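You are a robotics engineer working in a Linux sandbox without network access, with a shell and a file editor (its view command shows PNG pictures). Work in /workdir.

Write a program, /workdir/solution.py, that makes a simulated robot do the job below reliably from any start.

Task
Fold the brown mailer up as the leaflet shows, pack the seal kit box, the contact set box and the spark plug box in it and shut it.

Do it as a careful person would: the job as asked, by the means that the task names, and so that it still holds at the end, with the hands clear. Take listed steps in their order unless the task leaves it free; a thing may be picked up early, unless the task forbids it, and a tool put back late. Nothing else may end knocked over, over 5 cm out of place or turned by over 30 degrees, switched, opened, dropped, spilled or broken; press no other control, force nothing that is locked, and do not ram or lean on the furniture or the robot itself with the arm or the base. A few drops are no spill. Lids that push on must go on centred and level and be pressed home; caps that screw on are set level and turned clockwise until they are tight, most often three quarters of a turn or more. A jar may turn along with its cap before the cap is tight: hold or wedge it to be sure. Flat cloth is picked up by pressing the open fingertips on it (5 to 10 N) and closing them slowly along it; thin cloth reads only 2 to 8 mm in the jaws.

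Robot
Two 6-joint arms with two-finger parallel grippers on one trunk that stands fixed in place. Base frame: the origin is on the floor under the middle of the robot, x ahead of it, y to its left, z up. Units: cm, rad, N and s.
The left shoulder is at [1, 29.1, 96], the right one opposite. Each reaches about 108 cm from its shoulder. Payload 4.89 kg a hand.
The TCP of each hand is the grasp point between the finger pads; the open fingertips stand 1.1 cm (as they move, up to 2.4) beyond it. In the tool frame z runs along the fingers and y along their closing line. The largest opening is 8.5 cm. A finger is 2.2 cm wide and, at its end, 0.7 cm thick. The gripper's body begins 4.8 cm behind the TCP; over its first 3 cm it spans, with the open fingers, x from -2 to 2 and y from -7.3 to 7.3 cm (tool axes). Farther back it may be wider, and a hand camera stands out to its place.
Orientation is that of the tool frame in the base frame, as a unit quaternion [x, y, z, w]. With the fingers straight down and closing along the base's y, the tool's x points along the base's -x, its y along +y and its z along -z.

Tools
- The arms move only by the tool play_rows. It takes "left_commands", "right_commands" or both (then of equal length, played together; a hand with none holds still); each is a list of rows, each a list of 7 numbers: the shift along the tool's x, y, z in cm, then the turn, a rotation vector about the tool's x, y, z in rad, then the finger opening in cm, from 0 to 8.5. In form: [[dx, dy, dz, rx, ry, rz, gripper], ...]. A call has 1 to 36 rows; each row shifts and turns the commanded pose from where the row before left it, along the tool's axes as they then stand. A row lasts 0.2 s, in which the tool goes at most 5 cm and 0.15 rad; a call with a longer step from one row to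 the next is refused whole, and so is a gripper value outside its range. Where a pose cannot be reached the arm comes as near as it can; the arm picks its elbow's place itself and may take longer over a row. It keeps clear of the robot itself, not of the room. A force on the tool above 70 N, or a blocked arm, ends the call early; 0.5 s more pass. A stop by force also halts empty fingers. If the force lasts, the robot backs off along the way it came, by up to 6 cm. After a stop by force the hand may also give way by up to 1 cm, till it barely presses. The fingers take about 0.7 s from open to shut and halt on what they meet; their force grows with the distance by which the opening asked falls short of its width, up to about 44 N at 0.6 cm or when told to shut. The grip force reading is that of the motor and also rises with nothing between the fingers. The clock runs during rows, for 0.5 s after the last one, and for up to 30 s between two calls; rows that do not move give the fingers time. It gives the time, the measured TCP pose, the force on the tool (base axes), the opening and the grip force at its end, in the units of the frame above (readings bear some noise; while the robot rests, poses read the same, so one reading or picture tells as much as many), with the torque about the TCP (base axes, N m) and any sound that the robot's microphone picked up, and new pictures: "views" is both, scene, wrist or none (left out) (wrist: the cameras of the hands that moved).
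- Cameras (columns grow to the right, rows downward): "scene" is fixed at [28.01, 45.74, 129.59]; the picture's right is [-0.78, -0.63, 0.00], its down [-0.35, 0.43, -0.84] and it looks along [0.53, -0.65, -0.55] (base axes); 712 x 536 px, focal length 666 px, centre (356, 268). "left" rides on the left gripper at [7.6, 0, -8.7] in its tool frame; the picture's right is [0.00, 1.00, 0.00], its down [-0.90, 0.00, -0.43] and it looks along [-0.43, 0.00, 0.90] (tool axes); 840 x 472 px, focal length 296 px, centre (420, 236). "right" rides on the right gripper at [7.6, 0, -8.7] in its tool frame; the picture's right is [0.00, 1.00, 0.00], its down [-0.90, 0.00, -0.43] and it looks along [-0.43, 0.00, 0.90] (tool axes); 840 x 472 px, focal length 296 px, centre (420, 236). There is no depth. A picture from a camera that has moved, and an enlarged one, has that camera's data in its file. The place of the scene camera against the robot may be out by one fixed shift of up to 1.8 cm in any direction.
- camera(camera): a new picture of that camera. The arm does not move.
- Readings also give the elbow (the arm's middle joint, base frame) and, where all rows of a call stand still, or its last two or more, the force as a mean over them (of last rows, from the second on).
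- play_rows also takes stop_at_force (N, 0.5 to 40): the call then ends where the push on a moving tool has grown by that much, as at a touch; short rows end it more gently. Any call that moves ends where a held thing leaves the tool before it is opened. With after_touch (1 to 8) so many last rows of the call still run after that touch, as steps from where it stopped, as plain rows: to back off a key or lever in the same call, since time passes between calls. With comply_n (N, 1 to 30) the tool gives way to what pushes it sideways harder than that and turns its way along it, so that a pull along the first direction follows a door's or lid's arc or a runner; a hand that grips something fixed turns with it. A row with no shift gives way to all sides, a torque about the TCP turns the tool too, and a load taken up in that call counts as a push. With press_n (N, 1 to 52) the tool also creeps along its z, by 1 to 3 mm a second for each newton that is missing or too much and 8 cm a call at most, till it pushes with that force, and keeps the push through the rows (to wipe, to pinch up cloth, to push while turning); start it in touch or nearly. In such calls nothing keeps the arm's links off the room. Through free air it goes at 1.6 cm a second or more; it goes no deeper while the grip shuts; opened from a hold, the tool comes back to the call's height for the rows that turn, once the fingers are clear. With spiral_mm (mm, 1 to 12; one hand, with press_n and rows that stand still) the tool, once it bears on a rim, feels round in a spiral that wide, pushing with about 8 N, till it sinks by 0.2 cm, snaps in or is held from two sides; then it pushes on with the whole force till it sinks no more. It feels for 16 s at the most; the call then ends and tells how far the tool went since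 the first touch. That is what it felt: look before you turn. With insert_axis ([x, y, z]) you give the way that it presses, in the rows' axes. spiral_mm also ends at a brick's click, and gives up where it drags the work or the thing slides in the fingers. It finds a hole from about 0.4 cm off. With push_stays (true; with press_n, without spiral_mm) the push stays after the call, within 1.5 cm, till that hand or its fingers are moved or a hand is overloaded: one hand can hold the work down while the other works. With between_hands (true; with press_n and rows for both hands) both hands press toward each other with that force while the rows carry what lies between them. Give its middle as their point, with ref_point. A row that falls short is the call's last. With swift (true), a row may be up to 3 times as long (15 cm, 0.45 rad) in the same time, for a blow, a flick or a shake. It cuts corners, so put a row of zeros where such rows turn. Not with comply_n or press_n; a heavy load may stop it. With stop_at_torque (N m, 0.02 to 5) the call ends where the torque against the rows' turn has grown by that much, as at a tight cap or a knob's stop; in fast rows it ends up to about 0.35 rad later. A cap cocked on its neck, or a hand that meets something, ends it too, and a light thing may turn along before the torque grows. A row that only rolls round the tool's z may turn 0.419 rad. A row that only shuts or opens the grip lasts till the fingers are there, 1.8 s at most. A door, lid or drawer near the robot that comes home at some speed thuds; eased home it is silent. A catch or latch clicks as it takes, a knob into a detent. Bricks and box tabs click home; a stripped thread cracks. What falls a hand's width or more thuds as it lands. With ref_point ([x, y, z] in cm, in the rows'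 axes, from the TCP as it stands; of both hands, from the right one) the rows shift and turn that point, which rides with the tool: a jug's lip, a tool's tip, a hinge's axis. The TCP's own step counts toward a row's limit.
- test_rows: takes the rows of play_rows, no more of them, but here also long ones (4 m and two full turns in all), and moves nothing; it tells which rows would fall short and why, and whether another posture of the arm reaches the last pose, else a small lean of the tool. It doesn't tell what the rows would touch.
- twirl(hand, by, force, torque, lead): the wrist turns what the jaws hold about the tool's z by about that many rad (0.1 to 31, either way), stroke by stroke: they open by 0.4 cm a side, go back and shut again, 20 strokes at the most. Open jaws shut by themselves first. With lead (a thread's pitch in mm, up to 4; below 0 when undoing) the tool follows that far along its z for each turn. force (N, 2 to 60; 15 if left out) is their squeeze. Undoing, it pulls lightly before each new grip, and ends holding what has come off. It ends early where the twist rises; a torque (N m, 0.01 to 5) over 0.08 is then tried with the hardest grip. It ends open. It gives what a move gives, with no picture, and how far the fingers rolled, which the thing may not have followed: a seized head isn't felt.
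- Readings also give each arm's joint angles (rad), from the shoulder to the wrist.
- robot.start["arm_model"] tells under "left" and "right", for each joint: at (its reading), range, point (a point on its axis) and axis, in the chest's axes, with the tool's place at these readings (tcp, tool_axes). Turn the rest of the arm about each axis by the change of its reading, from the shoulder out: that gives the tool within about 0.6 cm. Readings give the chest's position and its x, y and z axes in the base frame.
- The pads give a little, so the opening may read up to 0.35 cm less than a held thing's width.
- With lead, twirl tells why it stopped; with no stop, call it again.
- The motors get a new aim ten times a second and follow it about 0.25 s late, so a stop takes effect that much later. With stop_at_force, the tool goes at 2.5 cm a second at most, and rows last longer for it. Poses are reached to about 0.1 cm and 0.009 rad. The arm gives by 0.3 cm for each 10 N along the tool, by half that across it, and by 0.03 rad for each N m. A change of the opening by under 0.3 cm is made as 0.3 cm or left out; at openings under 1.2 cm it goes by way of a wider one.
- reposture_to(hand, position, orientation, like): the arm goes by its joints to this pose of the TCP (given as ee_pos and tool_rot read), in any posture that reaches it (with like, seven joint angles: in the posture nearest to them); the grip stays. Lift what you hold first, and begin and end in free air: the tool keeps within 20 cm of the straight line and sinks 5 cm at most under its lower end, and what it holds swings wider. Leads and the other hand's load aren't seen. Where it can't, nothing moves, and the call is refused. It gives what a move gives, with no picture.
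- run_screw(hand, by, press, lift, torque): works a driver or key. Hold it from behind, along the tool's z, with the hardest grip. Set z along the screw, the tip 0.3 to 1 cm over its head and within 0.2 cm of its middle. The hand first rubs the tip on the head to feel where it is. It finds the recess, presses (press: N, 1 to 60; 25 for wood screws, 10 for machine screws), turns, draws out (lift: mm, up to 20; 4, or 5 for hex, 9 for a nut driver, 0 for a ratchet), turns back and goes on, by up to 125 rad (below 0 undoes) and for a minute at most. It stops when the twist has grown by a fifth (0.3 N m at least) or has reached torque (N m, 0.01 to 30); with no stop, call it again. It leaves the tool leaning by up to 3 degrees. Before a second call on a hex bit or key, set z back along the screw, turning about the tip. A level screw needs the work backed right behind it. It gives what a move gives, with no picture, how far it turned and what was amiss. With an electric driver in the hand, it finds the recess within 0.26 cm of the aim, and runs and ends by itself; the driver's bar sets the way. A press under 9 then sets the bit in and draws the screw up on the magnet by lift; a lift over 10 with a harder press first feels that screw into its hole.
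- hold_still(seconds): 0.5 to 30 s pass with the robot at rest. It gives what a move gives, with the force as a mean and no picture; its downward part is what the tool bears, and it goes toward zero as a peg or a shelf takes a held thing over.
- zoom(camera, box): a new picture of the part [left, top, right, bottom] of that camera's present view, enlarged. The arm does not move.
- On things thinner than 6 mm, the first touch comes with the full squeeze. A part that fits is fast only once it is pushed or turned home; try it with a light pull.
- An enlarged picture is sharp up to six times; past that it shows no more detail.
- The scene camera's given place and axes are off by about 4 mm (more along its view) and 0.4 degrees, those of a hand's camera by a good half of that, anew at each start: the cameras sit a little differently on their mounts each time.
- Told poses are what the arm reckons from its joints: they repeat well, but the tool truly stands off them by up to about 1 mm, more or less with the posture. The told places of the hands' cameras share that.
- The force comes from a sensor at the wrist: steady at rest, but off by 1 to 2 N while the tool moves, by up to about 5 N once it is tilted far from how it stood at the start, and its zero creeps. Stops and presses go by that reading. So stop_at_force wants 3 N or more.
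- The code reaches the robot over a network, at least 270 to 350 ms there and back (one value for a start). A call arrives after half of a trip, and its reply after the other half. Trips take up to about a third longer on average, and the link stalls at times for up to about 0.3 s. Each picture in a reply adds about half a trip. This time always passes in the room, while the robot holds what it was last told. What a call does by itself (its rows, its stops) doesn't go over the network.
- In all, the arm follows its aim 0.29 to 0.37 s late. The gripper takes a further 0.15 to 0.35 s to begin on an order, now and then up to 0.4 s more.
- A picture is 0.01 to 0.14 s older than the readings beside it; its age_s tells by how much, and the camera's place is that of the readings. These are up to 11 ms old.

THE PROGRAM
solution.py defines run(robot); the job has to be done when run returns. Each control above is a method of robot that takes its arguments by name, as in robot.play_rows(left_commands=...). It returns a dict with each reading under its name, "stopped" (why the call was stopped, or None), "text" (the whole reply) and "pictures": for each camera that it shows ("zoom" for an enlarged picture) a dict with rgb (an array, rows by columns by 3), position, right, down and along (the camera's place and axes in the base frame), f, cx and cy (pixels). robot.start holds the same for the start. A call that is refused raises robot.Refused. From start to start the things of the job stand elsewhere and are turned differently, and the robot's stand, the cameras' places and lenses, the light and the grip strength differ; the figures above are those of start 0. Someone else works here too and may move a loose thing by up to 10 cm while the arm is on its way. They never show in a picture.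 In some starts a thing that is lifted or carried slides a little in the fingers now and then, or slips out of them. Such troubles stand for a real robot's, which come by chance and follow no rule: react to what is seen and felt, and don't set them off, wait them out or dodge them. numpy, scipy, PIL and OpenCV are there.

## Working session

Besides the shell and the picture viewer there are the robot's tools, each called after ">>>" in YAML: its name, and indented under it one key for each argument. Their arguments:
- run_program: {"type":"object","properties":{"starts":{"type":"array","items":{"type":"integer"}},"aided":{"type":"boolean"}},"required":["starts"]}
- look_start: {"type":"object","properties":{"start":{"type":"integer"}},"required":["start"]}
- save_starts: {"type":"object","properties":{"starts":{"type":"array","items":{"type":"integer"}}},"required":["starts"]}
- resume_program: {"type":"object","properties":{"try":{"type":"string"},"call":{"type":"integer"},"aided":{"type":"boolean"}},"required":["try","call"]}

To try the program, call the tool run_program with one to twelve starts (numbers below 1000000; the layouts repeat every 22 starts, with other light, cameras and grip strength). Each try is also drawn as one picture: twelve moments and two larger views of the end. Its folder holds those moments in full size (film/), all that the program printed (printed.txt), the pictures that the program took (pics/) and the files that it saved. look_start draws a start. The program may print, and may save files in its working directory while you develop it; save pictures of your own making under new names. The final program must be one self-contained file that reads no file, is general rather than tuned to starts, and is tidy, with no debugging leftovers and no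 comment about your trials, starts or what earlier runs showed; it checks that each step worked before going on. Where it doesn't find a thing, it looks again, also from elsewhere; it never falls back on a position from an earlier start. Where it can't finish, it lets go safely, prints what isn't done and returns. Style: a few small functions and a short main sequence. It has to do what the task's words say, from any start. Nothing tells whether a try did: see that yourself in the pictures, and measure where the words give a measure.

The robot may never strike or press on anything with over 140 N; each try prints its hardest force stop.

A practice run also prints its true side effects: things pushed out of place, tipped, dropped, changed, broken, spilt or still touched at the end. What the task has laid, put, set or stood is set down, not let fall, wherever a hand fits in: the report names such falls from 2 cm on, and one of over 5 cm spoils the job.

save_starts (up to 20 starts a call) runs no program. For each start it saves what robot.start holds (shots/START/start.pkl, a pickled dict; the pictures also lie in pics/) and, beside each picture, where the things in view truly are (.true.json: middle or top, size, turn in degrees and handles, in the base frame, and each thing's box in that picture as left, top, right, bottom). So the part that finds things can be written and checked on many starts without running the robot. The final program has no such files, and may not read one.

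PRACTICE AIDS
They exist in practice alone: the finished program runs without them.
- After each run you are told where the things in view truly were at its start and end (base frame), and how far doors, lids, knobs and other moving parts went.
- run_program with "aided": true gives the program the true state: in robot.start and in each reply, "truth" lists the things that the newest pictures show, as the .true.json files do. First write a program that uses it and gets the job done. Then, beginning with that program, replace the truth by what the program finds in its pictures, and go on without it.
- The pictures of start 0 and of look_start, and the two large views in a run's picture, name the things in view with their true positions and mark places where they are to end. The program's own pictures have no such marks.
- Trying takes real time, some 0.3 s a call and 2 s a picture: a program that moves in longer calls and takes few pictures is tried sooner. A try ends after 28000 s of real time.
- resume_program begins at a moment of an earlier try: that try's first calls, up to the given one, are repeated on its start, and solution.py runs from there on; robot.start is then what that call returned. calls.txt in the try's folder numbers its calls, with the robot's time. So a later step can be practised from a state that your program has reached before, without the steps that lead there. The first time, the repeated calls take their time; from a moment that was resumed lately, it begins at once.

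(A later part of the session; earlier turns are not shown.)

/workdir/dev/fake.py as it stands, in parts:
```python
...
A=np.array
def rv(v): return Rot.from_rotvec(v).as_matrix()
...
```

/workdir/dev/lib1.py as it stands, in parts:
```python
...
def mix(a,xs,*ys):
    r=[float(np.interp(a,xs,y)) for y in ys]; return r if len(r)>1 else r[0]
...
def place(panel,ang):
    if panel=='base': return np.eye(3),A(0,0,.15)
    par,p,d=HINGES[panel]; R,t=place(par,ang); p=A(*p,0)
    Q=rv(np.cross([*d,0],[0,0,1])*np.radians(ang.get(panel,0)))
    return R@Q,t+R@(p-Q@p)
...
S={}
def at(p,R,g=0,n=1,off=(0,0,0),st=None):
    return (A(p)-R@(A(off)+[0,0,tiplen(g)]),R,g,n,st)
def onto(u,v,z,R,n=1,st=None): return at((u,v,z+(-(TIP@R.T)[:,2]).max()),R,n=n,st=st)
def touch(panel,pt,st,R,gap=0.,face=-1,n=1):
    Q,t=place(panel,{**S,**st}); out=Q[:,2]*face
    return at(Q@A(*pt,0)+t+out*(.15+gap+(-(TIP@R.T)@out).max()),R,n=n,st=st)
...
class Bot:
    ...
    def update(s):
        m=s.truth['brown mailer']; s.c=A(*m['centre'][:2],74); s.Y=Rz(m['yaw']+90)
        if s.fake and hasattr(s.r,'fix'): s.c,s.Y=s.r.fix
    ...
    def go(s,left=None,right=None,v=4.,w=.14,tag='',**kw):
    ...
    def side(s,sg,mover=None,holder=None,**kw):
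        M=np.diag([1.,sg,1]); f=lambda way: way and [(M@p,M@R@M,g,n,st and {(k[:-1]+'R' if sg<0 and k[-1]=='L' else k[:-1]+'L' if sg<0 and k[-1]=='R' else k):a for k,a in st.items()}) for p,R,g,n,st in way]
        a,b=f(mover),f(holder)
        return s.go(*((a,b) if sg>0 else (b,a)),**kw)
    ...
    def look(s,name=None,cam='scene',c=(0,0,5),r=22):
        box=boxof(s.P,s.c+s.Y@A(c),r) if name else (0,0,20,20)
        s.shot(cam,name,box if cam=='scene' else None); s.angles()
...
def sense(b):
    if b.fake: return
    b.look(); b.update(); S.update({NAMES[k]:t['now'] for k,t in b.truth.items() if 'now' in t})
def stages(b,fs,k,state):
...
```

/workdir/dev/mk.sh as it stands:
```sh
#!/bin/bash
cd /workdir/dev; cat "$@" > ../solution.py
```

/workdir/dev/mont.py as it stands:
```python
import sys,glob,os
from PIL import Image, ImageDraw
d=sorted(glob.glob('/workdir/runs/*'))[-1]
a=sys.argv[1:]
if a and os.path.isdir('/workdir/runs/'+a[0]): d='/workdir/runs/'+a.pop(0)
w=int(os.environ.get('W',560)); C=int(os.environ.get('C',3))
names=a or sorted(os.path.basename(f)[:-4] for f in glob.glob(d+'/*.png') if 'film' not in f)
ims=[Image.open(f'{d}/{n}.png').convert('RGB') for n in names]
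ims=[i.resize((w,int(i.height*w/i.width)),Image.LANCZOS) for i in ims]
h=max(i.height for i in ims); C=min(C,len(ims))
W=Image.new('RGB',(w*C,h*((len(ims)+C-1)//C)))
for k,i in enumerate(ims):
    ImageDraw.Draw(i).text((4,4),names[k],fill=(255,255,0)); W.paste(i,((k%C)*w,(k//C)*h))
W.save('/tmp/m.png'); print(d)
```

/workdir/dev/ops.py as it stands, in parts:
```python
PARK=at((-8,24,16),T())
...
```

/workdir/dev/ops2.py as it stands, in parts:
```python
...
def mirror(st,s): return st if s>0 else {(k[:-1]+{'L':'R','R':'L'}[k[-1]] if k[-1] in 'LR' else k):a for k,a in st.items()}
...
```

```bash
cd /workdir/dev
cat hand.py; python3 - <<'E'
import json,numpy as np
for n in range(22):
    T={}
    for c in ['scene','left','right']:
        for t in json.load(open(f'/workdir/shots/{n}/pics/000_{c}.true.json'))['things']: T[t['name']]=t
    m=T['brown mailer']; s=f"{n:2d} M{m['centre'][0]:5.1f},{m['centre'][1]:5.1f},{(m['yaw']+270)%360-180:4.0f} "
    for k,t in T.items():
        if 'mailer' in k: continue
        c=t.get('centre',t.get('top'))
        r=np.hypot(c[0]-6,abs(c[1])-42)
        s+=f"| {k[:7]} {c[0]:.0f},{c[1]:.0f},{t.get('yaw',0):.0f}"+('*%.0f'%r if r>90 and 'box' in k else '')+' '
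    print(s)
print([t for t in T.values() if 'mailer' not in t['name']])
E
```

```text
import numpy as np
A=np.array
def boxpts(x,y,z,s=.5):
    g=[np.linspace(a,b,max(2,int(np.ceil(abs(b-a)/s))+1)) for a,b in (x,y,z)]
    P=np.stack(np.meshgrid(*g,indexing='ij'),-1)
    m=np.ones(P.shape[:3],bool); m[1:-1,1:-1,1:-1]=False
    return P[m]
def cyl(r,z,s=.8):
    a=np.linspace(0,2*np.pi,int(2*np.pi*r/s),endpoint=False)
    return A([(r*np.cos(t),r*np.sin(t),k) for t in a for k in np.linspace(*z,int(abs(z[1]-z[0])/s)+2)])
def tiplen(g): return np.interp(g,[0,2,4.5,6.5,8.5],[2.36,2.39,2.16,1.75,1.08])
_c={}
def parts(g):
    g=round(g*4)/4
    if g in _c: return _c[g]
    t=tiplen(g); h=g/2; f=g/8.5
    both=lambda P: np.r_[P,P*[1,-1,1]]
    def slab(st,s=.5):
        out=[]
        for a,b in zip(st,st[1:]):
            for k in np.linspace(0,1,int(abs(a[0]-b[0])/s)+2):
                z,y0,y1,x=A(a)+(A(b)-A(a))*k; out.append(boxpts((-x,x),(y0,y1),(z,z)))
        return both(np.concatenate(out))
    d={'tip':slab([(t,h,h+.42,1.07),(t-.4,h,h+.7,1.07),(t-1.5,h,h+.9,1.07)]),
       'pad':slab([(t-1.5,h,h+.9,1.07),(t-3.75,h,h+1.4,1.07)]),
       'link':slab([(t-3.75,h,h+1.5,1.35),(t-4.3,h,h+2.2,1.9),(t-5.0,h*.9,h+3.1,1.9),(t-5.8,h*.8,h+3.5-.5*f,1.9),(-6.5+.6*f,0,6.3+f,1.9),(-8,0,6.3+.7*f,1.9)]),
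       'body':np.r_[boxpts((-3.1,3.1),(-4.2,4.2),(-7,-9)),cyl(4.1,(-9,-19))],
       'wrist':cyl(4.6,(-19,-29)),
       'cam':np.r_[boxpts((7.2,10.4),(-1.4,1.4),(-8.2,-11.6)),boxpts((4,8),(-.7,.7),(-10.3,-11.7))],
       'box':boxpts((-5.4,-3.5),(-2,2),(-9,-12.5))}
    _c[g]=d; return d
 0 M 67.4,-10.3,   4 | seal ki 81,-30,86 | contact 88,-35,-65 | spark p 86,18,-126 
 1 M 66.4,  4.2,   1 | seal ki 86,-33,91 | contact 82,-16,-81 | spark p 92,34,-142 
 2 M 60.0,  0.1, -12 | seal ki 72,-22,155 | contact 79,-34,170 | spark p 85,30,-104 
 3 M 60.2, 12.8,  24 | seal ki 76,-17,-97 | contact 81,-2,52 | spark p 89,38,67 
 4 M 70.9,  0.5, -15 | seal ki 80,-26,-139 | contact 94,-20,169*90 | spark p 97,42,92*91 
 5 M 73.5,  4.7,  13 | seal ki 89,-20,-99 | contact 77,-23,-74 | spark p 85,37,-81 
 6 M 74.7,  1.3,  35 | seal ki 96,-19,-147*93 | contact 68,-23,134 | spark p 87,38,-31 
 7 M 69.5,  6.0,  26 | seal ki 78,-26,-42 | contact 90,-12,-82 | spark p 90,27,132 
 8 M 65.1,  5.0,  -9 | seal ki 76,-31,-173 | contact 100,-20,-178*97 | spark p 76,37,-56 
 9 M 75.5,  4.8,   5 | seal ki 96,-24,172*92 | contact 85,-23,92 | spark p 91,25,-6 
10 M 75.7, -7.6,  21 | seal ki 68,-30,-95 | contact 94,-25,-40 | spark p 98,22,155*94 
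11 M 77.8, -3.0,   1 | seal ki 73,-34,2 | contact 73,-47,-42 | spark p 80,23,132 
12 M 74.2,-10.7,  10 | seal ki 86,-40,149 | contact 76,-41,-27 | spark p 91,19,-165 
13 M 64.5,  8.5,  26 | seal ki 88,-23,41 | contact 100,-5,113*101 | spark p 87,41,62 
14 M 78.4, 17.2,   8 | seal ki 93,-4,26*95 | contact 92,-23,-151 | spark p 88,36,152 
15 M 57.5, -0.3,   5 | seal ki 71,-27,-168 | contact 85,-20,-82 | spark p 74,34,170 
16 M 55.6,  2.8,   3 | seal ki 83,-14,-84 | contact 72,-31,163 | spark p 76,22,-86 
17 M 61.1, 11.3, -29 | seal ki 62,-12,96 | contact 70,-23,-51 | spark p 72,37,-58 
18 M 69.5, 13.8, -26 | seal ki 93,-17,18*90 | contact 62,-18,-172 | spark p 100,29,29*95 
19 M 69.6,-10.5, -30 | seal ki 64,-39,152 | contact 77,-46,-124 | spark p 77,24,130 
20 M 76.6,  0.0, 121 | seal ki 69,-25,-113 | contact 81,-22,-91 | spark p 76,40,89 
21 M 66.4,  9.0, -28 | seal ki 75,-22,73 | contact 95,-29,-62 | spark p 90,30,-96 
[{'name': 'seal kit box', 'centre': [75.1, -22.5, 74.9], 'size': [6.0, 4.5, 1.8], 'yaw': 73.0, 'tilt': 0, 'foot_top_z': [74.0, 75.8], 'box': [433, 209, 481, 250]}, {'name': 'contact set box', 'centre': [94.6, -28.6, 74.9], 'size': [5.8, 4.0, 1.8], 'yaw': -62.0, 'tilt': 0, 'foot_top_z': [74.0, 75.8], 'box': [397, 312, 437, 345]}, {'name': 'spark plug box', 'centre': [90.0, 29.6, 75.1], 'size': [8.8, 2.4, 2.2], 'yaw': -96.0, 'tilt': 0, 'foot_top_z': [74.0, 76.2], 'box': [723, 298, 792, 321]}]
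```

```bash
cd /workdir/dev; cat > ops4.py <<'E'
def seat(b):
    w=[at((0,12,10),T(0,15)),onto(0,9.4,7.2,T(0,15)),onto(0,9.4,6.2,T(0,15),2),onto(-.1,9.4,5.1,T(0,15),3)]
    M=np.diag([1.,-1,1]); m=lambda w:[(M@p,M@R@M,*r) for p,R,*r in w]
    b.go(w,m(w),tag='seat'); b.look()
    w=[onto(0,9.4,8,T(0,15),2),PARK]
    b.go(w,m(w),tag='seat up'); b.look()
def pack(b):
    for name,s,v,spin,xy in (('spark plug box',1,0,0,(91.9,34.4,-142,2.4)),('contact set box',-1,4.6,90,(81.7,-16.3,-81,4.)),('seal kit box',-1,-4.7,90,(85.7,-33.1,91,4.5))):
        h='left' if s>0 else 'right'; go=lambda w,**k:b.go(**{h:w},**k)
        c=b.Y.T@(A(*xy[:2],74)-b.c); W=xy[3]; a=(xy[2]-1-spin/2+90)%180-90+spin/2; R=T(0,0,a); G=W+2.4
        go([at(c+[0,0,14],R,G),at(c+[0,0,3.5],R,G),at(c+[0,0,1.1],R,G,3)],tag='reach')
        p=b.Y.T@(b.cmd[h][0]-b.c); tcp=lambda q,R,g,n=1:(A(q),R,g,n,None)
        go([tcp(p,R,W-.2,2)],tag='grip')
        g=W-.2; R2=T(0,0,spin); z=p[2]
        go([tcp(p+[0,0,3],R,g,2),tcp(p+[0,0,10],R,g),tcp((0,s*18,z+10),R2,g),tcp((0,v,z+9),R2,g),tcp((0,v,z+1.5),R2,g,3),tcp((0,v,z+.33),R2,g,3)],v=3,tag='carry')
        go([tcp((0,v,z+.33),R2,W+.6,2)],tag='open')
        go([tcp((0,v,z+10),R2,W+.6,4),PARK if s>0 else at((0,-20,16),R2,W+.6)],tag='up')
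        if b.fake: b.r.blocks={**getattr(b.r,'blocks',{}),name[:4]:((-4.4,-1.2,.3),(4.4,1.2,2.5)) if s>0 else((-W/2,v-3,.3),(W/2,v+3,2.1))}
    b.side(-1,[PARK]); b.look('p'); b.update()
def crease(b,s,tuck):
    Q,t=place('lid',S); lean=S['back']+S['lid']
    RP=rv([0,np.radians(90-lean),0])@T(0,-65,90); P=Q@A(19.4,-7,0)+t
    grip=lambda d,g,n=1:((P-RP[:,2]*(d+2.36)),RP,g,n,None)
    w=lambda a,r=3.6,R=T(12,55):touch('wingL',(18.3,8.7+r),{'wingL':a},R)
    tk=lambda a,r=4.1:touch('tuck',(22.4+r,2),{'tuck':a},T(*mix(a,[0,110],[4,-5]),) @np.eye(3)) if 0 else touch('tuck',(22.4+r,2),{'tuck':a},T(mix(a,[0,110],[4,-8]),15))
    b.side(s,[at((8,24,16),T(12,55)),at((14,17,13),T(12,55))],[at((4,-24,20),T(10,-40,60),7),grip(9,7),grip(0,7,4)],tag='G reach')
    b.side(s,None,[grip(0,0,2)],tag='G pinch'); b.look()
    b.side(s,[w(-25),w(0),w(20),w(40),w(60),w(80)],v=1,tag='G wing'); b.look('g%d'%s); S.update(mirror({'wingL':40},s))
    b.side(s,[w(60),w(35),at((8,18,16),T(8,45))],v=3,tag='G off')
    if tuck:
        b.side(s,[at((14,10,24),T(4,20)),at((14,2,22),T(4,15)),tk(-20)],tag='T reach')
        b.side(s,[tk(a) for a in range(0,113,14)],v=1.2,tag='T fold'); b.look('t'); S.update(tuck=58)
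        b.side(s,[tk(90),tk(60),at((6,4,25),T(0,20)),at((2,22,22),T(0,40))],v=3,tag='T off')
    b.side(s,None,[grip(0,4,2)],tag='G open'); b.look()
    b.side(s,None,[grip(9,4,3),at((4,-24,20),T(10,-40,60),0)],tag='G leave'); b.look('h%d'%s); sense(b)
def shut(b):
    M=np.diag([1.,-1,1]); m=lambda w:[(M@p,M@R@M,g,n,st and {**mirror(st,-1)}) for p,R,g,n,st in w]
    both=lambda w,**k:b.go(w,m(w),**k)
    R=T(0,55); l0=S['lid']; b0=S['back']
    w=lambda a,l,s,r=2.4:touch('wingL',(11.4+s,8.7+r),{'wingL':a,'lid':l,'back':mix(l,[l0,20],[b0,90])},R)
    both([at((6,20,15),R),w(15,l0,8.3,3.2)],tag='W reach')
    both([w(45,l0,8.3,3),w(75,l0,8.3,2.6),w(100,l0,8.3)],v=.8,tag='W in'); b.look('w1')
    both([w(100,l,mix(l,[l0,20,54],[8.3,7.3,7])) for l in np.linspace(l0,54,8)[1:]],v=1,tag='W lid'); b.look('w2')
    S.update(lid=52,back=90,wingL=92,wingR=92)
    p=w(100,54,7)[0]; both([(p+[0,2,0],R,0,3,None),at((-4,20,18),T(0,35))],tag='W off'); b.look('w3'); b.update()
    RL=T(-20,25); RR=T(5,-25,45)
    top=lambda l,s=7.5,n=1:touch('lid',(11.4+s,-3),{'lid':l},RR,n=n)
    tk=lambda a,l=58,r=2.6,n=1:touch('tuck',(22.4+r,3),{'tuck':a,'lid':l},RL,n=n)
    b.go([at((-8,6,19),RL),tk(30,45,3.2)],[at((2,-6,18),RR),top(38)],tag='K reach')
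    b.go([tk(40,58,3.2,4)],[top(58,n=4)],tag='K set'); b.look()
    b.go([tk(a,58,3) for a in (60,75,90,102,112)],v=.7,tag='K tuck'); b.look('k1')
    b.go([tk(112,63,2.6,3),tk(110,68,2.3,3),tk(105,72,2,3)],[top(63,n=3),top(68,n=3),top(72,n=3)],tag='K in'); b.look('k2')
    S.update(lid=72,tuck=98)
    b.go([at((-8,4,10),RL,n=2),PARK],tag='K off')
    b.go(right=[top(80,8.5,3),top(88,9.3,3),top(93,9.5,3)],tag='K press'); b.look('k3')
    S.update(lid=90,tuck=91)
    b.side(-1,[at((-3,3,10),M@RR@M,n=3),PARK],tag='K clear'); b.look('k4')
E
cat > e13.py <<'E'
def init(b): S.update(back=85,front=87,lid=-15,**{k+n:a for n in 'LR' for k,a in dict(fe=90,be=90,outer=90,top=85,inner=95).items()})
def main(b):
    init(b)
    stages(b,[lambda b:b.go([PARK],[at((-8,-24,16),T())]) if b.fake else 0,seat,pack,lambda b:crease(b,-1,0),lambda b:crease(b,1,1),shut],1,{})
E
sed -i "s/tk=lambda a,r=4.1:touch('tuck',(22.4+r,2),{'tuck':a},T(\*mix.* if 0 else /tk=lambda a,r=4.1:/" ops4.py
./mk.sh lib1.py ops.py ops2.py ops4.py e13.py; python3 fake.py 45 | cut -c1-250; for X in 62 70.4; do echo X $X; X=$X python3 fake.py 45 | grep -E 'IK|LIM|GAP|LOW' | sed -E 's/ [LR][a-z]+-[a-zA-Z]+:[-0-9.]+@[0-9]+//g'; done
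```

```text
3 seat (10) Lpad-topL:0.5@9 Rpad-topR:0.5@9 Lpad-outerL:0.6@9 Rpad-outerR:0.6@9
14 carry (25) Rlink-lid:0.5@24
15 open (2) Rlink-lid:0.4@0 Rlink-front:0.5@0 Rlink-back:0.7@0
19 carry (26) Rlink-lid:0.4@25 Rlink-front:0.6@25
20 open (2) Rlink-front:0.2@0 Rlink-lid:0.3@0 Rlink-back:0.4@0
25 G pinch (2) Lpad-wingL:-0.1@0 Lpad-lid:-0.1@0 Llink-wingL:-0.1@0
27 G wing (17) Lpad-wingL:-0.1@0 Lpad-lid:-0.1@0 Llink-wingL:-0.1@0 Rpad-wingR:0.5@7
29 G off (5) Lpad-wingL:-0.1@0 Lpad-lid:-0.1@0 Llink-wingL:-0.1@0
34 G reach (16) Rlink-wingR:0.6@15
35 G pinch (2) Rpad-wingR:-0.1@0 Rpad-lid:-0.1@0 Rlink-wingR:-0.1@0
37 G wing (17) Rpad-wingR:-0.1@0 Rpad-lid:-0.1@0 Rlink-wingR:-0.1@0 Lpad-wingL:0.5@7
39 G off (5) Rpad-wingR:-0.1@0 Rpad-lid:-0.1@0 Rlink-wingR:-0.1@0
40 T reach (8) Rpad-wingR:-0.1@0 Rpad-lid:-0.1@0 Rlink-wingR:-0.1@0 Lpad-tuck:0.5@7
41 T fold (14) Rpad-wingR:-0.1@0 Rpad-lid:-0.1@0 Rlink-wingR:-0.1@0 Lpad-tuck:0.5@1 Rpad-tuck:0.5@13
43 T off (11) Rpad-wingR:-0.1@0 Rpad-lid:-0.1@0 Rlink-wingR:-0.1@0
44 G open (2) Rlink-wingR:-0.1@0 Rpad-wingR:-0.1@0
46 G leave (7) Rpad-wingR:0.0@0
55 K reach (8) Lpad-tuck:0.5@7
56 K set (4) Lpad-tuck:0.5@0
t 126.09999999999998 calls 66
X 62
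X 70.4
```

>>> resume_program:
  try: "024_start45"
  call: 121
  aided: true

```text
start 45: the program ran to its end; ended at 306 s after 14 calls; force stops 0; side effects: pk points was dropped, not set down; contact set box was let fall 6 cm into its place; picture: runs/025_start45/film.png
truly, at the start (base frame, cm): brown mailer middle [66.4, 4.2, 74.1], turned -89.0 degrees; seal kit box middle [85.7, -33.1, 74.9], turned 91.0 degrees; brown mailer inside top [66.8, 4.2, 74.3], turned -89.0 degrees; contact set box middle [81.7, -16.3, 74.9], turned -81.0 degrees; spark plug box middle [91.9, 34.4, 75.1], turned -142.0 degrees; brown mailer right inner wall middle [66.7, -14.9, 74.1], turned to 0.0 degrees (shut 90.0, open 0.0); brown mailer right wall top middle [66.6, -11.8, 74.1], turned to 0.0 degrees (shut 90.0, open 0.0); brown mailer left inner wall middle [66.1, 23.4, 74.1], turned to 0.0 degrees (shut 90.0, open 0.0); brown mailer right front ear middle [58.1, -7.9, 74.1], turned to -0.0 degrees (shut 90.0, open 0.0); brown mailer right outer wall middle [66.6, -8.5, 74.1], turned to -0.0 degrees (shut 90.0, open 0.0); brown mailer left wall top middle [66.1, 20.2, 74.1], turned to 0.0 degrees (shut 90.0, open 0.0); brown mailer left outer wall middle [66.2, 17.0, 74.1], turned to -0.0 degrees (shut 90.0, open 0.0); brown mailer left back ear middle [74.6, 16.3, 74.1], turned to 0.0 degrees (shut 90.0, open 0.0); brown mailer right back ear middle [75.0, -7.6, 74.1], turned to 0.0 degrees (shut 90.0, open 0.0); brown mailer left front ear middle [57.8, 16.1, 74.1], turned to -0.0 degrees (shut 90.0, open 0.0); brown mailer left lid wing middle [83.2, 15.3, 74.1], turned to 0.0 degrees (shut 90.0, open 0.0)
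truly, at the end (base frame, cm): brown mailer middle [66.4, 4.2, 74.1], turned -89.0 degrees; seal kit box middle [85.7, -33.1, 74.9], turned 91.0 degrees; brown mailer inside top [66.8, 4.2, 74.3], turned -89.0 degrees; contact set box middle [81.9, -16.3, 74.9], turned -84.0 degrees; spark plug box middle [66.4, 4.1, 75.4], turned -179.0 degrees; brown mailer right lid wing middle [73.8, -6.6, 85.3], turned to 1.1 degrees (shut 90.0, open 0.0); brown mailer right back ear middle [69.7, -5.3, 77.0], turned to 89.5 degrees (shut 90.0, open 0.0); brown mailer right wall top middle [66.5, -5.4, 80.0], turned to 80.7 degrees (shut 90.0, open 0.0); brown mailer right outer wall middle [66.5, -5.7, 77.1], turned to 89.6 degrees (shut 90.0, open 0.0); brown mailer right inner wall middle [66.5, -5.0, 77.2], turned to 98.5 degrees (shut 90.0, open 0.0); brown mailer lid middle [73.6, 4.3, 85.2], turned to -15.4 degrees (shut 90.0, open 0.0); brown mailer left wall top middle [66.2, 13.7, 80.0], turned to 80.8 degrees (shut 90.0, open 0.0); brown mailer tuck flap middle [75.9, 4.3, 92.9], turned to -0.0 degrees (shut 90.0, open 0.0); brown mailer left lid wing middle [73.4, 15.1, 85.3], turned to 1.3 degrees (shut 90.0, open 0.0); brown mailer left front ear middle [63.0, 13.6, 76.9], turned to 89.5 degrees (shut 90.0, open 0.0); brown mailer left outer wall middle [66.2, 14.0, 77.1], turned to 89.6 degrees (shut 90.0, open 0.0)
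truly, parts that move: brown mailer right inner wall turns from 90 (shut) to 0 (open) degrees: 0 at the start, 0 to 105.6 on the way, 98.5 at the end; brown mailer right wall top turns from 90 (shut) to 0 (open) degrees: 0 at the start, 0 to 80.7 on the way, 80.7 at the end; brown mailer left inner wall turns from 90 (shut) to 0 (open) degrees: 0 at the start, 0 to 110.4 on the way, 98.4 at the end; brown mailer right front ear turns from 90 (shut) to 0 (open) degrees: -0 at the start, -0 to 89.5 on the way, 89.5 at the end; brown mailer right outer wall turns from 90 (shut) to 0 (open) degrees: -0 at the start, -0 to 89.9 on the way, 89.6 at the end; brown mailer left wall top turns from 90 (shut) to 0 (open) degrees: 0 at the start, 0 to 95.2 on the way, 80.8 at the end; brown mailer left outer wall turns from 90 (shut) to 0 (open) degrees: -0 at the start, -0 to 90.3 on the way, 89.6 at the end; brown mailer left back ear turns from 90 (shut) to 0 (open) degrees: 0 at the start, 0 to 89.5 on the way, 89.5 at the end
```

```bash
cd /workdir/dev; cat $(W=520 C=3 python3 mont.py)/log.txt | sed -E 's/ ([bf]e[LR]|outer[LR])=[-0-9]+//g' | cut -c1-200
```

```text
    innerL=104 innerR=104 topL=75 topR=75 wingL=1 wingR=1 ([66.4, 4.2, 74.1], 1.0, 0)
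2 seat t 274.9 L [0.1,9.4,6.1] F[0,-1,18] R [0.0,-9.5,6.1] F[-1,-1,18]  heard: click, click, click, click
    innerL=98 innerR=98 lid=-15 topL=81 topR=81 wingL=1 wingR=1 ([66.4, 4.2, 74.1], 1.0, 0)
4 seat up t 278.0 L [-8.0,24.0,16.0] F[0,0,0] R [-8.0,-24.0,16.1] F[1,0,1] 
    front=89 innerL=98 innerR=98 topL=81 topR=81 wingL=1 wingR=1 ([66.4, 4.2, 74.1], 1.0, 0)
6 reach t 282.6 L [26.1,29.8,1.2] F[0,0,0] 4.81 R F[1,0,1] 
7 grip t 284.5 L [26.1,29.8,1.0] F[0,0,0] 2.39 R F[1,0,1] 
8 carry t 291.2 L [0.1,0.0,1.3] F[0,0,0] 2.39 R F[1,0,1] 
9 open t 293.1 L [0.1,0.0,1.4] F[0,0,0] 3.04 R F[1,-1,1] 
10 up t 296.4 L [-8.0,24.1,16.1] F[0,-1,-1] R F[1,-1,1] 
11 reach t 301.3 L F[0,-1,-1] R [14.9,-20.9,1.1] F[2,-1,0] 6.4 
12 grip t 303.3 L F[0,-1,-1] R [14.9,-20.9,0.6] F[1,-1,1] 4.01 
13 carry t 305.6 L F[0,-1,-1] R [11.2,-20.2,10.6] F[1,-1,2] 3.8 stopped in row 7 (right hand): the held thing left the tool; the comma
    innerR=98 lid=-15 topL=81 topR=81 wingL=1 wingR=1 ([66.4, 4.2, 74.1], 1.0, 0)
```

View /tmp/m.png

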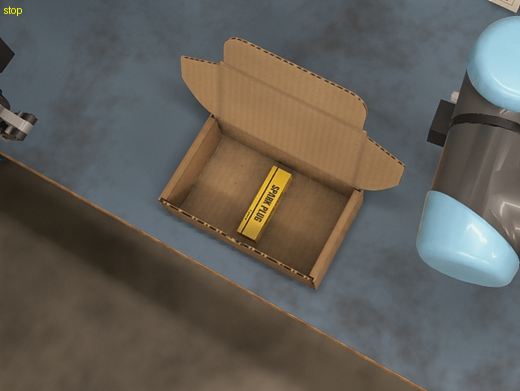

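```bash
cd /workdir/dev
python3 - <<'E'
s=open('ops4.py').read()
s=s.replace("(('spark plug box',1,0,0,(91.9,34.4,-142,2.4)),('contact set box',-1,4.6,90,(81.7,-16.3,-81,4.))","(('contact set box',-1,4.6,90,(81.9,-16.3,-84,4.))")
open('ops4.py','w').write(s)
s=open('e13.py').read()
s=s.replace("back=85,front=87","back=89,front=89").replace("shut],1,","shut],2,")
open('e13.py','w').write(s)
E
./mk.sh lib1.py ops.py ops2.py ops4.py e13.py; python3 fake.py 45 | head -5| cut -c1-250; tail -2 ../runs/025_start45/calls.txt
```

```text
9 carry (25) Rlink-lid:-0.1@24 Rlink-front:0.6@24 Rlink-back:0.6@24
10 open (2) Rlink-lid:-0.1@0 Rlink-front:0.3@0 Rlink-back:0.3@0
11 up (11) Rlink-lid:0.4@0
14 carry (26) Rlink-lid:-0.1@24 Rlink-front:0.4@25 Rlink-back:0.4@25
15 open (2) Rlink-lid:-0.1@0 Rlink-back:0.1@0 Rlink-front:0.1@0
134 305.6 s play_rows
135 306.0 s zoom
```

>>> resume_program:
  try: "025_start45"
  call: 135
  aided: true

```text
start 45: the program ran to its end; ended at 341 s after 10 calls; force stops 0; side effects: pk seals is still touched; pk box front is still touched; picture: runs/026_start45/film.png
truly, at the start (base frame, cm): brown mailer middle [66.4, 4.2, 74.1], turned -89.0 degrees; seal kit box middle [85.7, -33.1, 74.9], turned 91.0 degrees; brown mailer inside top [66.8, 4.2, 74.3], turned -89.0 degrees; contact set box middle [81.7, -16.3, 74.9], turned -81.0 degrees; spark plug box middle [91.9, 34.4, 75.1], turned -142.0 degrees; brown mailer right inner wall middle [66.7, -14.9, 74.1], turned to 0.0 degrees (shut 90.0, open 0.0); brown mailer right wall top middle [66.6, -11.8, 74.1], turned to 0.0 degrees (shut 90.0, open 0.0); brown mailer left inner wall middle [66.1, 23.4, 74.1], turned to 0.0 degrees (shut 90.0, open 0.0);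 brown mailer right front ear middle [58.1, -7.9, 74.1], turned to -0.0 degrees (shut 90.0, open 0.0); brown mailer right outer wall middle [66.6, -8.5, 74.1], turned to -0.0 degrees (shut 90.0, open 0.0); brown mailer left wall top middle [66.1, 20.2, 74.1], turned to 0.0 degrees (shut 90.0, open 0.0); brown mailer left outer wall middle [66.2, 17.0, 74.1], turned to -0.0 degrees (shut 90.0, open 0.0); brown mailer left back ear middle [74.6, 16.3, 74.1], turned to 0.0 degrees (shut 90.0, open 0.0); brown mailer right back ear middle [75.0, -7.6, 74.1], turned to 0.0 degrees (shut 90.0, open 0.0); brown mailer left front ear middle [57.8, 16.1, 74.1], turned to -0.0 degrees (shut 90.0, open 0.0); brown mailer left lid wing middle [83.2, 15.3, 74.1], turned to 0.0 degrees (shut 90.0, open 0.0)
truly, at the end (base frame, cm): brown mailer middle [70.8, 3.9, 74.1], turned -104.0 degrees; seal kit box middle [67.2, -0.6, 77.7], turned 81.0 degrees; brown mailer inside top [71.2, 3.9, 74.3], turned -104.0 degrees; contact set box middle [74.8, 5.8, 75.2], turned -104.0 degrees; spark plug box middle [71.5, 2.4, 75.4], turned 166.0 degrees; brown mailer right front ear middle [65.5, -4.6, 76.9], turned to 89.5 degrees (shut 90.0, open 0.0); brown mailer right inner wall middle [68.6, -4.9, 77.2], turned to 98.5 degrees (shut 90.0, open 0.0); brown mailer right outer wall middle [68.5, -5.6, 77.1], turned to 89.6 degrees (shut 90.0, open 0.0); brown mailer right wall top middle [68.5, -5.3, 80.0], turned to 80.7 degrees (shut 90.0, open 0.0); brown mailer front wall middle [65.4, 5.3, 77.0], turned to 91.3 degrees (shut 90.0, open 0.0); brown mailer right back ear middle [71.6, -6.0, 76.9], turned to 89.5 degrees (shut 90.0, open 0.0); brown mailer back wall middle [76.3,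 2.6, 77.1], turned to 89.4 degrees (shut 90.0, open 0.0); brown mailer lid middle [77.8, 2.2, 85.2], turned to -15.7 degrees (shut 90.0, open 0.0); brown mailer right lid wing middle [75.3, -8.3, 85.3], turned to -0.4 degrees (shut 90.0, open 0.0); brown mailer left inner wall middle [72.9, 12.8, 77.2], turned to 98.4 degrees (shut 90.0, open 0.0); brown mailer left front ear middle [70.0, 13.9, 76.9], turned to 89.5 degrees (shut 90.0, open 0.0)
truly, parts that move: brown mailer right inner wall turns from 90 (shut) to 0 (open) degrees: 0 at the start, 0 to 104.1 on the way, 98.5 at the end; brown mailer right wall top turns from 90 (shut) to 0 (open) degrees: 0 at the start, 0 to 80.7 on the way, 80.7 at the end; brown mailer left inner wall turns from 90 (shut) to 0 (open) degrees: 0 at the start, 0 to 104.4 on the way, 98.4 at the end; brown mailer right front ear turns from 90 (shut) to 0 (open) degrees: -0 at the start, -0 to 89.5 on the way, 89.5 at the end; brown mailer right outer wall turns from 90 (shut) to 0 (open) degrees: -0 at the start, -0 to 89.7 on the way, 89.6 at the end; brown mailer left wall top turns from 90 (shut) to 0 (open) degrees: 0 at the start, 0 to 80.8 on the way, 80.8 at the end; brown mailer left outer wall turns from 90 (shut) to 0 (open) degrees: -0 at the start, -0 to 89.7 on the way, 89.6 at the end; brown mailer left back ear turns from 90 (shut) to 0 (open) degrees: 0 at the start, 0 to 89.5 on the way, 89.5 at the end
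```

```bash
cd /workdir/dev; cat $(W=480 C=3 python3 mont.py)/log.txt | sed -E 's/ ([bf]e[LR]|outer[LR]|inner[LR]|top[LR])=[-0-9]+//g' | cut -c1-200
```

```text
    back=89 front=89 lid=-15 wingL=1 ([66.4, 4.2, 74.1], 1.0, 0)
2 reach t 314.6 L F[0,-1,0] R [15.2,-20.8,1.1] F[1,-1,1] 6.44 
3 grip t 316.5 L F[0,-1,0] R [15.2,-20.8,0.6] F[1,-1,1] 3.84 
4 carry t 322.5 L F[0,-1,-1] R [-0.0,4.6,0.9] F[0,-1,1] 3.84 
5 open t 324.4 L F[0,-1,-1] R [-0.0,4.6,1.0] F[1,-1,1] 4.64 
6 up t 327.7 L F[0,-1,-1] R [-0.0,-20.0,16.0] F[1,0,2] 4.64 
7 reach t 331.4 L F[0,0,0] R [18.7,-37.7,1.1] F[1,-1,2] 6.92 
8 grip t 333.4 L F[0,0,0] R [18.7,-37.7,0.5] F[1,0,2] 4.48 
9 carry t 339.8 L F[0,0,0] R [-0.0,-4.7,1.8] F[-2,-1,6] 5.47 stopped in row 26 (right hand): the held thing left the tool; the comm
    back=89 front=91 lid=-16 ([70.8, 3.9, 74.1], -14.0, 0)
```

View /tmp/m.png

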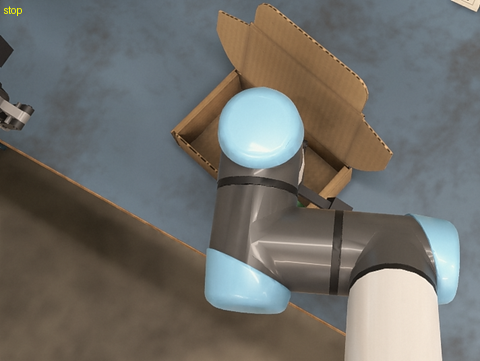

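```bash
cd /workdir/runs/026_start45; ls film; tail -12 calls.txt; cat printed.txt | head
```

```text
00_271s.png
01_271s.png
02_291s.png
03_291s.png
04_309s.png
05_309s.png
06_310s.png
07_310s.png
08_328s.png
09_328s.png
10_341s.png
11_341s.png
134 309.4 s play_rows
135 309.8 s zoom
136 310.4 s camera
137 314.6 s play_rows
138 316.5 s play_rows
139 322.5 s play_rows
140 324.4 s play_rows
141 327.7 s play_rows
142 331.4 s play_rows
143 333.4 s play_rows
144 339.8 s play_rows
145 340.2 s zoom
```

View /workdir/runs/026_start45/film.png

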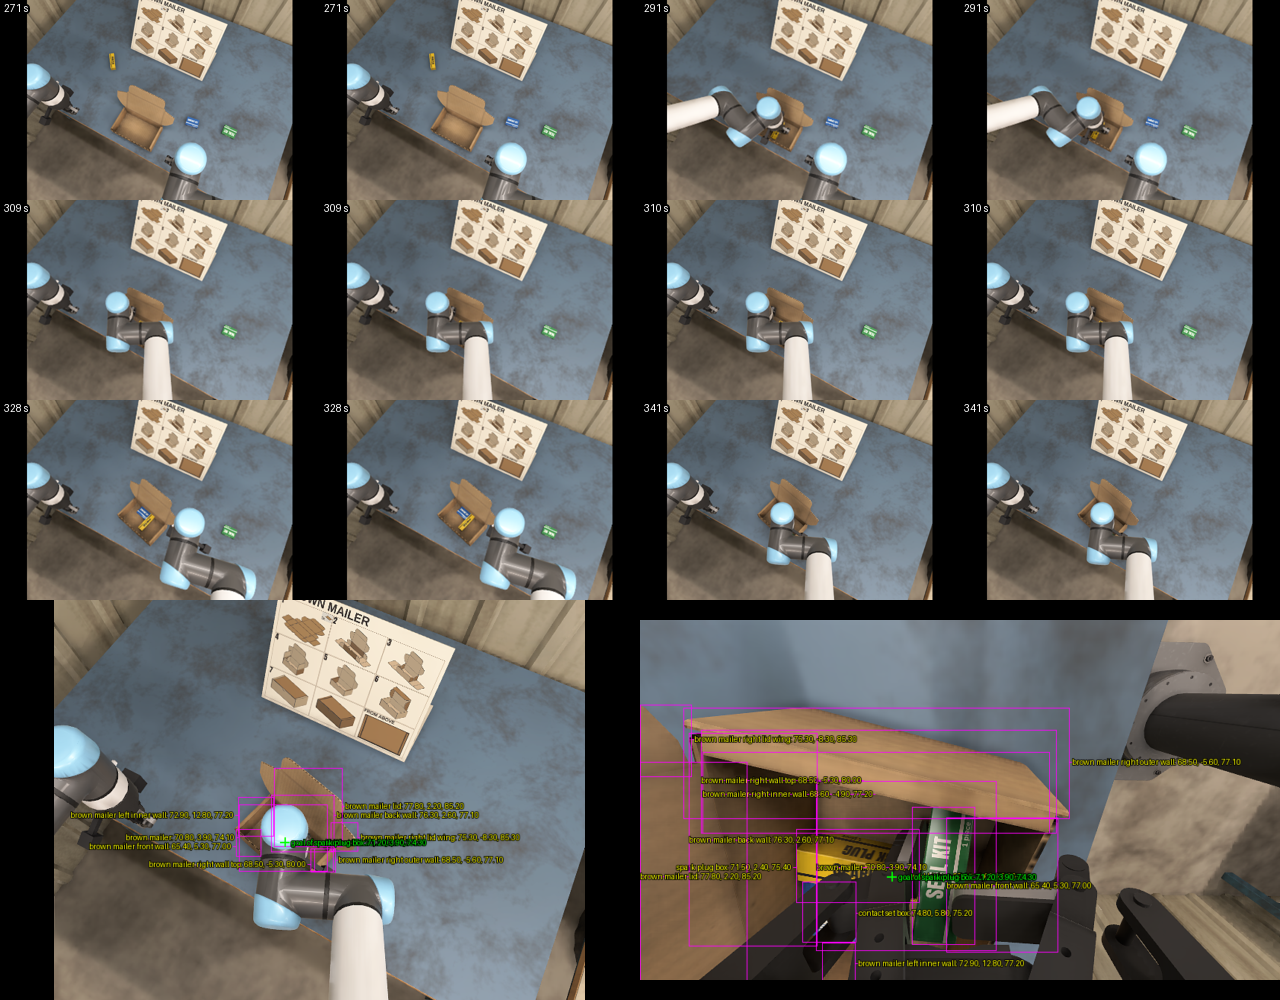

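```bash
cd /workdir/dev
python3 - <<'E'
s=open('ops4.py').read()
i=s.index("def pack(b):"); j=s.index("def crease")
s=s[:i]+'''def shove(b,h,v0,v1,W):
    sg=np.sign(v1-v0); R=T()
    b.go(**{h:[at((0,v0-sg*(W/2+1.5),8),R),at((0,v0-sg*(W/2+1.5),.9),R,n=4),at((0,v1-sg*(W/2+.8),.9),R,n=6),at((0,v1-sg*(W/2+1.5),1.5),R,n=2),at((0,v1-sg*(W/2+1.5),10),R)]},tag='shove')
def pack(b):
    b.go(right=[at((0,-2,12),T())]); shove(b,'right',0,6.2,2.4)
    for name,s,v,v1,xy in (('seal kit box',-1,-2,-5.15,(85.7,-33.1,91,4.5)),('contact set box',-1,1.05,0,(81.9,-16.3,-84,4.))):
        h='left' if s>0 else 'right'; go=lambda w,**k:b.go(**{h:w},**k)
        c=b.Y.T@(A(*xy[:2],74)-b.c); W=xy[3]; a=(xy[2]-1+80)%180-80; R=T(0,0,a); G=W+2.4
        go([at((0,s*16,14),T()),at(c+[0,0,14],R,G),at(c+[0,0,3.5],R,G),at(c+[0,0,1.1],R,G,3)],tag='reach')
        p=b.Y.T@(b.cmd[h][0]-b.c); tcp=lambda q,R,g,n=1:(A(q),R,g,n,None)
        go([tcp(p,R,W-.2,2)],tag='grip')
        g=W-.2; R2=T(); z=p[2]
        go([tcp(p+[0,0,3],R,g,2),tcp(p+[0,0,8],R,g),tcp((0,s*16,z+8),R2,g),tcp((0,v,z+8),R2,g),tcp((0,v,z+1.5),R2,g,3),tcp((0,v,z+.33),R2,g,3)],v=3,tag='carry')
        go([tcp((0,v,z+.33),R2,W+.6,2)],tag='open')
        go([tcp((0,v,z+8),R2,W+.6,4)],tag='up')
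        if v1: shove(b,h,v,v1,W)
        b.look()
    b.side(-1,[PARK]); b.look('p'); b.update()
'''+s[j:]
open('ops4.py','w').write(s)
E
./mk.sh lib1.py ops.py ops2.py ops4.py e13.py; python3 fake.py 45 | grep -v 'G \|T ' | cut -c1-250
```

```text
55 K reach (8) Lpad-tuck:0.5@7
56 K set (4) Lpad-tuck:0.5@0
t 121.29999999999998 calls 66
```

>>> resume_program:
  try: "025_start45"
  call: 135
  aided: true

```text
start 45: the program ran to its end; ended at 456 s after 63 calls; force stops 0; side effects: pk points was dropped, not set down; picture: runs/027_start45/film.png
truly, at the start (base frame, cm): brown mailer middle [66.4, 4.2, 74.1], turned -89.0 degrees; seal kit box middle [85.7, -33.1, 74.9], turned 91.0 degrees; brown mailer inside top [66.8, 4.2, 74.3], turned -89.0 degrees; contact set box middle [81.7, -16.3, 74.9], turned -81.0 degrees; spark plug box middle [91.9, 34.4, 75.1], turned -142.0 degrees; brown mailer right inner wall middle [66.7, -14.9, 74.1], turned to 0.0 degrees (shut 90.0, open 0.0); brown mailer right wall top middle [66.6, -11.8, 74.1], turned to 0.0 degrees (shut 90.0, open 0.0); brown mailer left inner wall middle [66.1, 23.4, 74.1], turned to 0.0 degrees (shut 90.0, open 0.0); brown mailer right front ear middle [58.1, -7.9, 74.1], turned to -0.0 degrees (shut 90.0, open 0.0); brown mailer right outer wall middle [66.6, -8.5, 74.1], turned to -0.0 degrees (shut 90.0, open 0.0); brown mailer left wall top middle [66.1, 20.2, 74.1], turned to 0.0 degrees (shut 90.0, open 0.0); brown mailer left outer wall middle [66.2, 17.0, 74.1], turned to -0.0 degrees (shut 90.0, open 0.0); brown mailer left back ear middle [74.6, 16.3, 74.1], turned to 0.0 degrees (shut 90.0, open 0.0); brown mailer right back ear middle [75.0, -7.6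, 74.1], turned to 0.0 degrees (shut 90.0, open 0.0); brown mailer left front ear middle [57.8, 16.1, 74.1], turned to -0.0 degrees (shut 90.0, open 0.0); brown mailer left lid wing middle [83.2, 15.3, 74.1], turned to 0.0 degrees (shut 90.0, open 0.0)
truly, at the end (base frame, cm): brown mailer middle [59.8, 7.9, 74.1], turned -87.0 degrees; seal kit box middle [59.3, 1.6, 75.2], turned 1.0 degrees; brown mailer inside top [60.2, 7.9, 74.3], turned -87.0 degrees; contact set box middle [69.0, -14.6, 74.9], turned -167.0 degrees; spark plug box middle [59.1, 12.1, 75.4], turned -178.0 degrees; brown mailer left lid wing middle [63.7, 18.4, 85.5], turned to 37.8 degrees (shut 90.0, open 0.0); brown mailer left wall top middle [59.4, 17.4, 80.0], turned to 80.8 degrees (shut 90.0, open 0.0); brown mailer left front ear middle [56.2, 17.2, 76.9], turned to 89.5 degrees (shut 90.0, open 0.0); brown mailer left outer wall middle [59.3, 17.7, 77.1], turned to 89.6 degrees (shut 90.0, open 0.0); brown mailer left inner wall middle [59.4, 17.0, 77.2], turned to 98.4 degrees (shut 90.0, open 0.0); brown mailer tuck flap middle [63.2, 8.0, 91.9], turned to 68.2 degrees (shut 90.0, open 0.0); brown mailer right lid wing middle [65.3, -2.5, 85.5], turned to 22.3 degrees (shut 90.0, open 0.0); brown mailer right wall top middle [60.3, -1.7, 80.0], turned to 80.7 degrees (shut 90.0, open 0.0); brown mailer lid middle [65.6, 8.2, 85.4], turned to -0.4 degrees (shut 90.0, open 0.0); brown mailer right outer wall middle [60.4, -2.0, 77.1], turned to 89.6 degrees (shut 90.0, open 0.0); brown mailer front wall middle [54.2, 7.6, 77.0], turned to 89.7 degrees (shut 90.0, open 0.0)
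truly, parts that move: brown mailer right inner wall turns from 90 (shut) to 0 (open) degrees: 0 at the start, 0 to 98.5 on the way, 98.5 at the end; brown mailer right wall top turns from 90 (shut) to 0 (open) degrees: 0 at the start, 0 to 80.7 on the way, 80.7 at the end; brown mailer left inner wall turns from 90 (shut) to 0 (open) degrees: 0 at the start, 0 to 98.4 on the way, 98.4 at the end; brown mailer right front ear turns from 90 (shut) to 0 (open) degrees: -0 at the start, -0 to -0 on the way, -0 at the end; brown mailer right outer wall turns from 90 (shut) to 0 (open) degrees: -0 at the start, -0 to 89.6 on the way, 89.6 at the end; brown mailer left wall top turns from 90 (shut) to 0 (open) degrees: 0 at the start, 0 to 80.8 on the way, 80.8 at the end; brown mailer left outer wall turns from 90 (shut) to 0 (open) degrees: -0 at the start, -0 to 89.6 on the way, 89.6 at the end; brown mailer left back ear turns from 90 (shut) to 0 (open) degrees: 0 at the start, 0 to 89.5 on the way, 89.5 at the end
```

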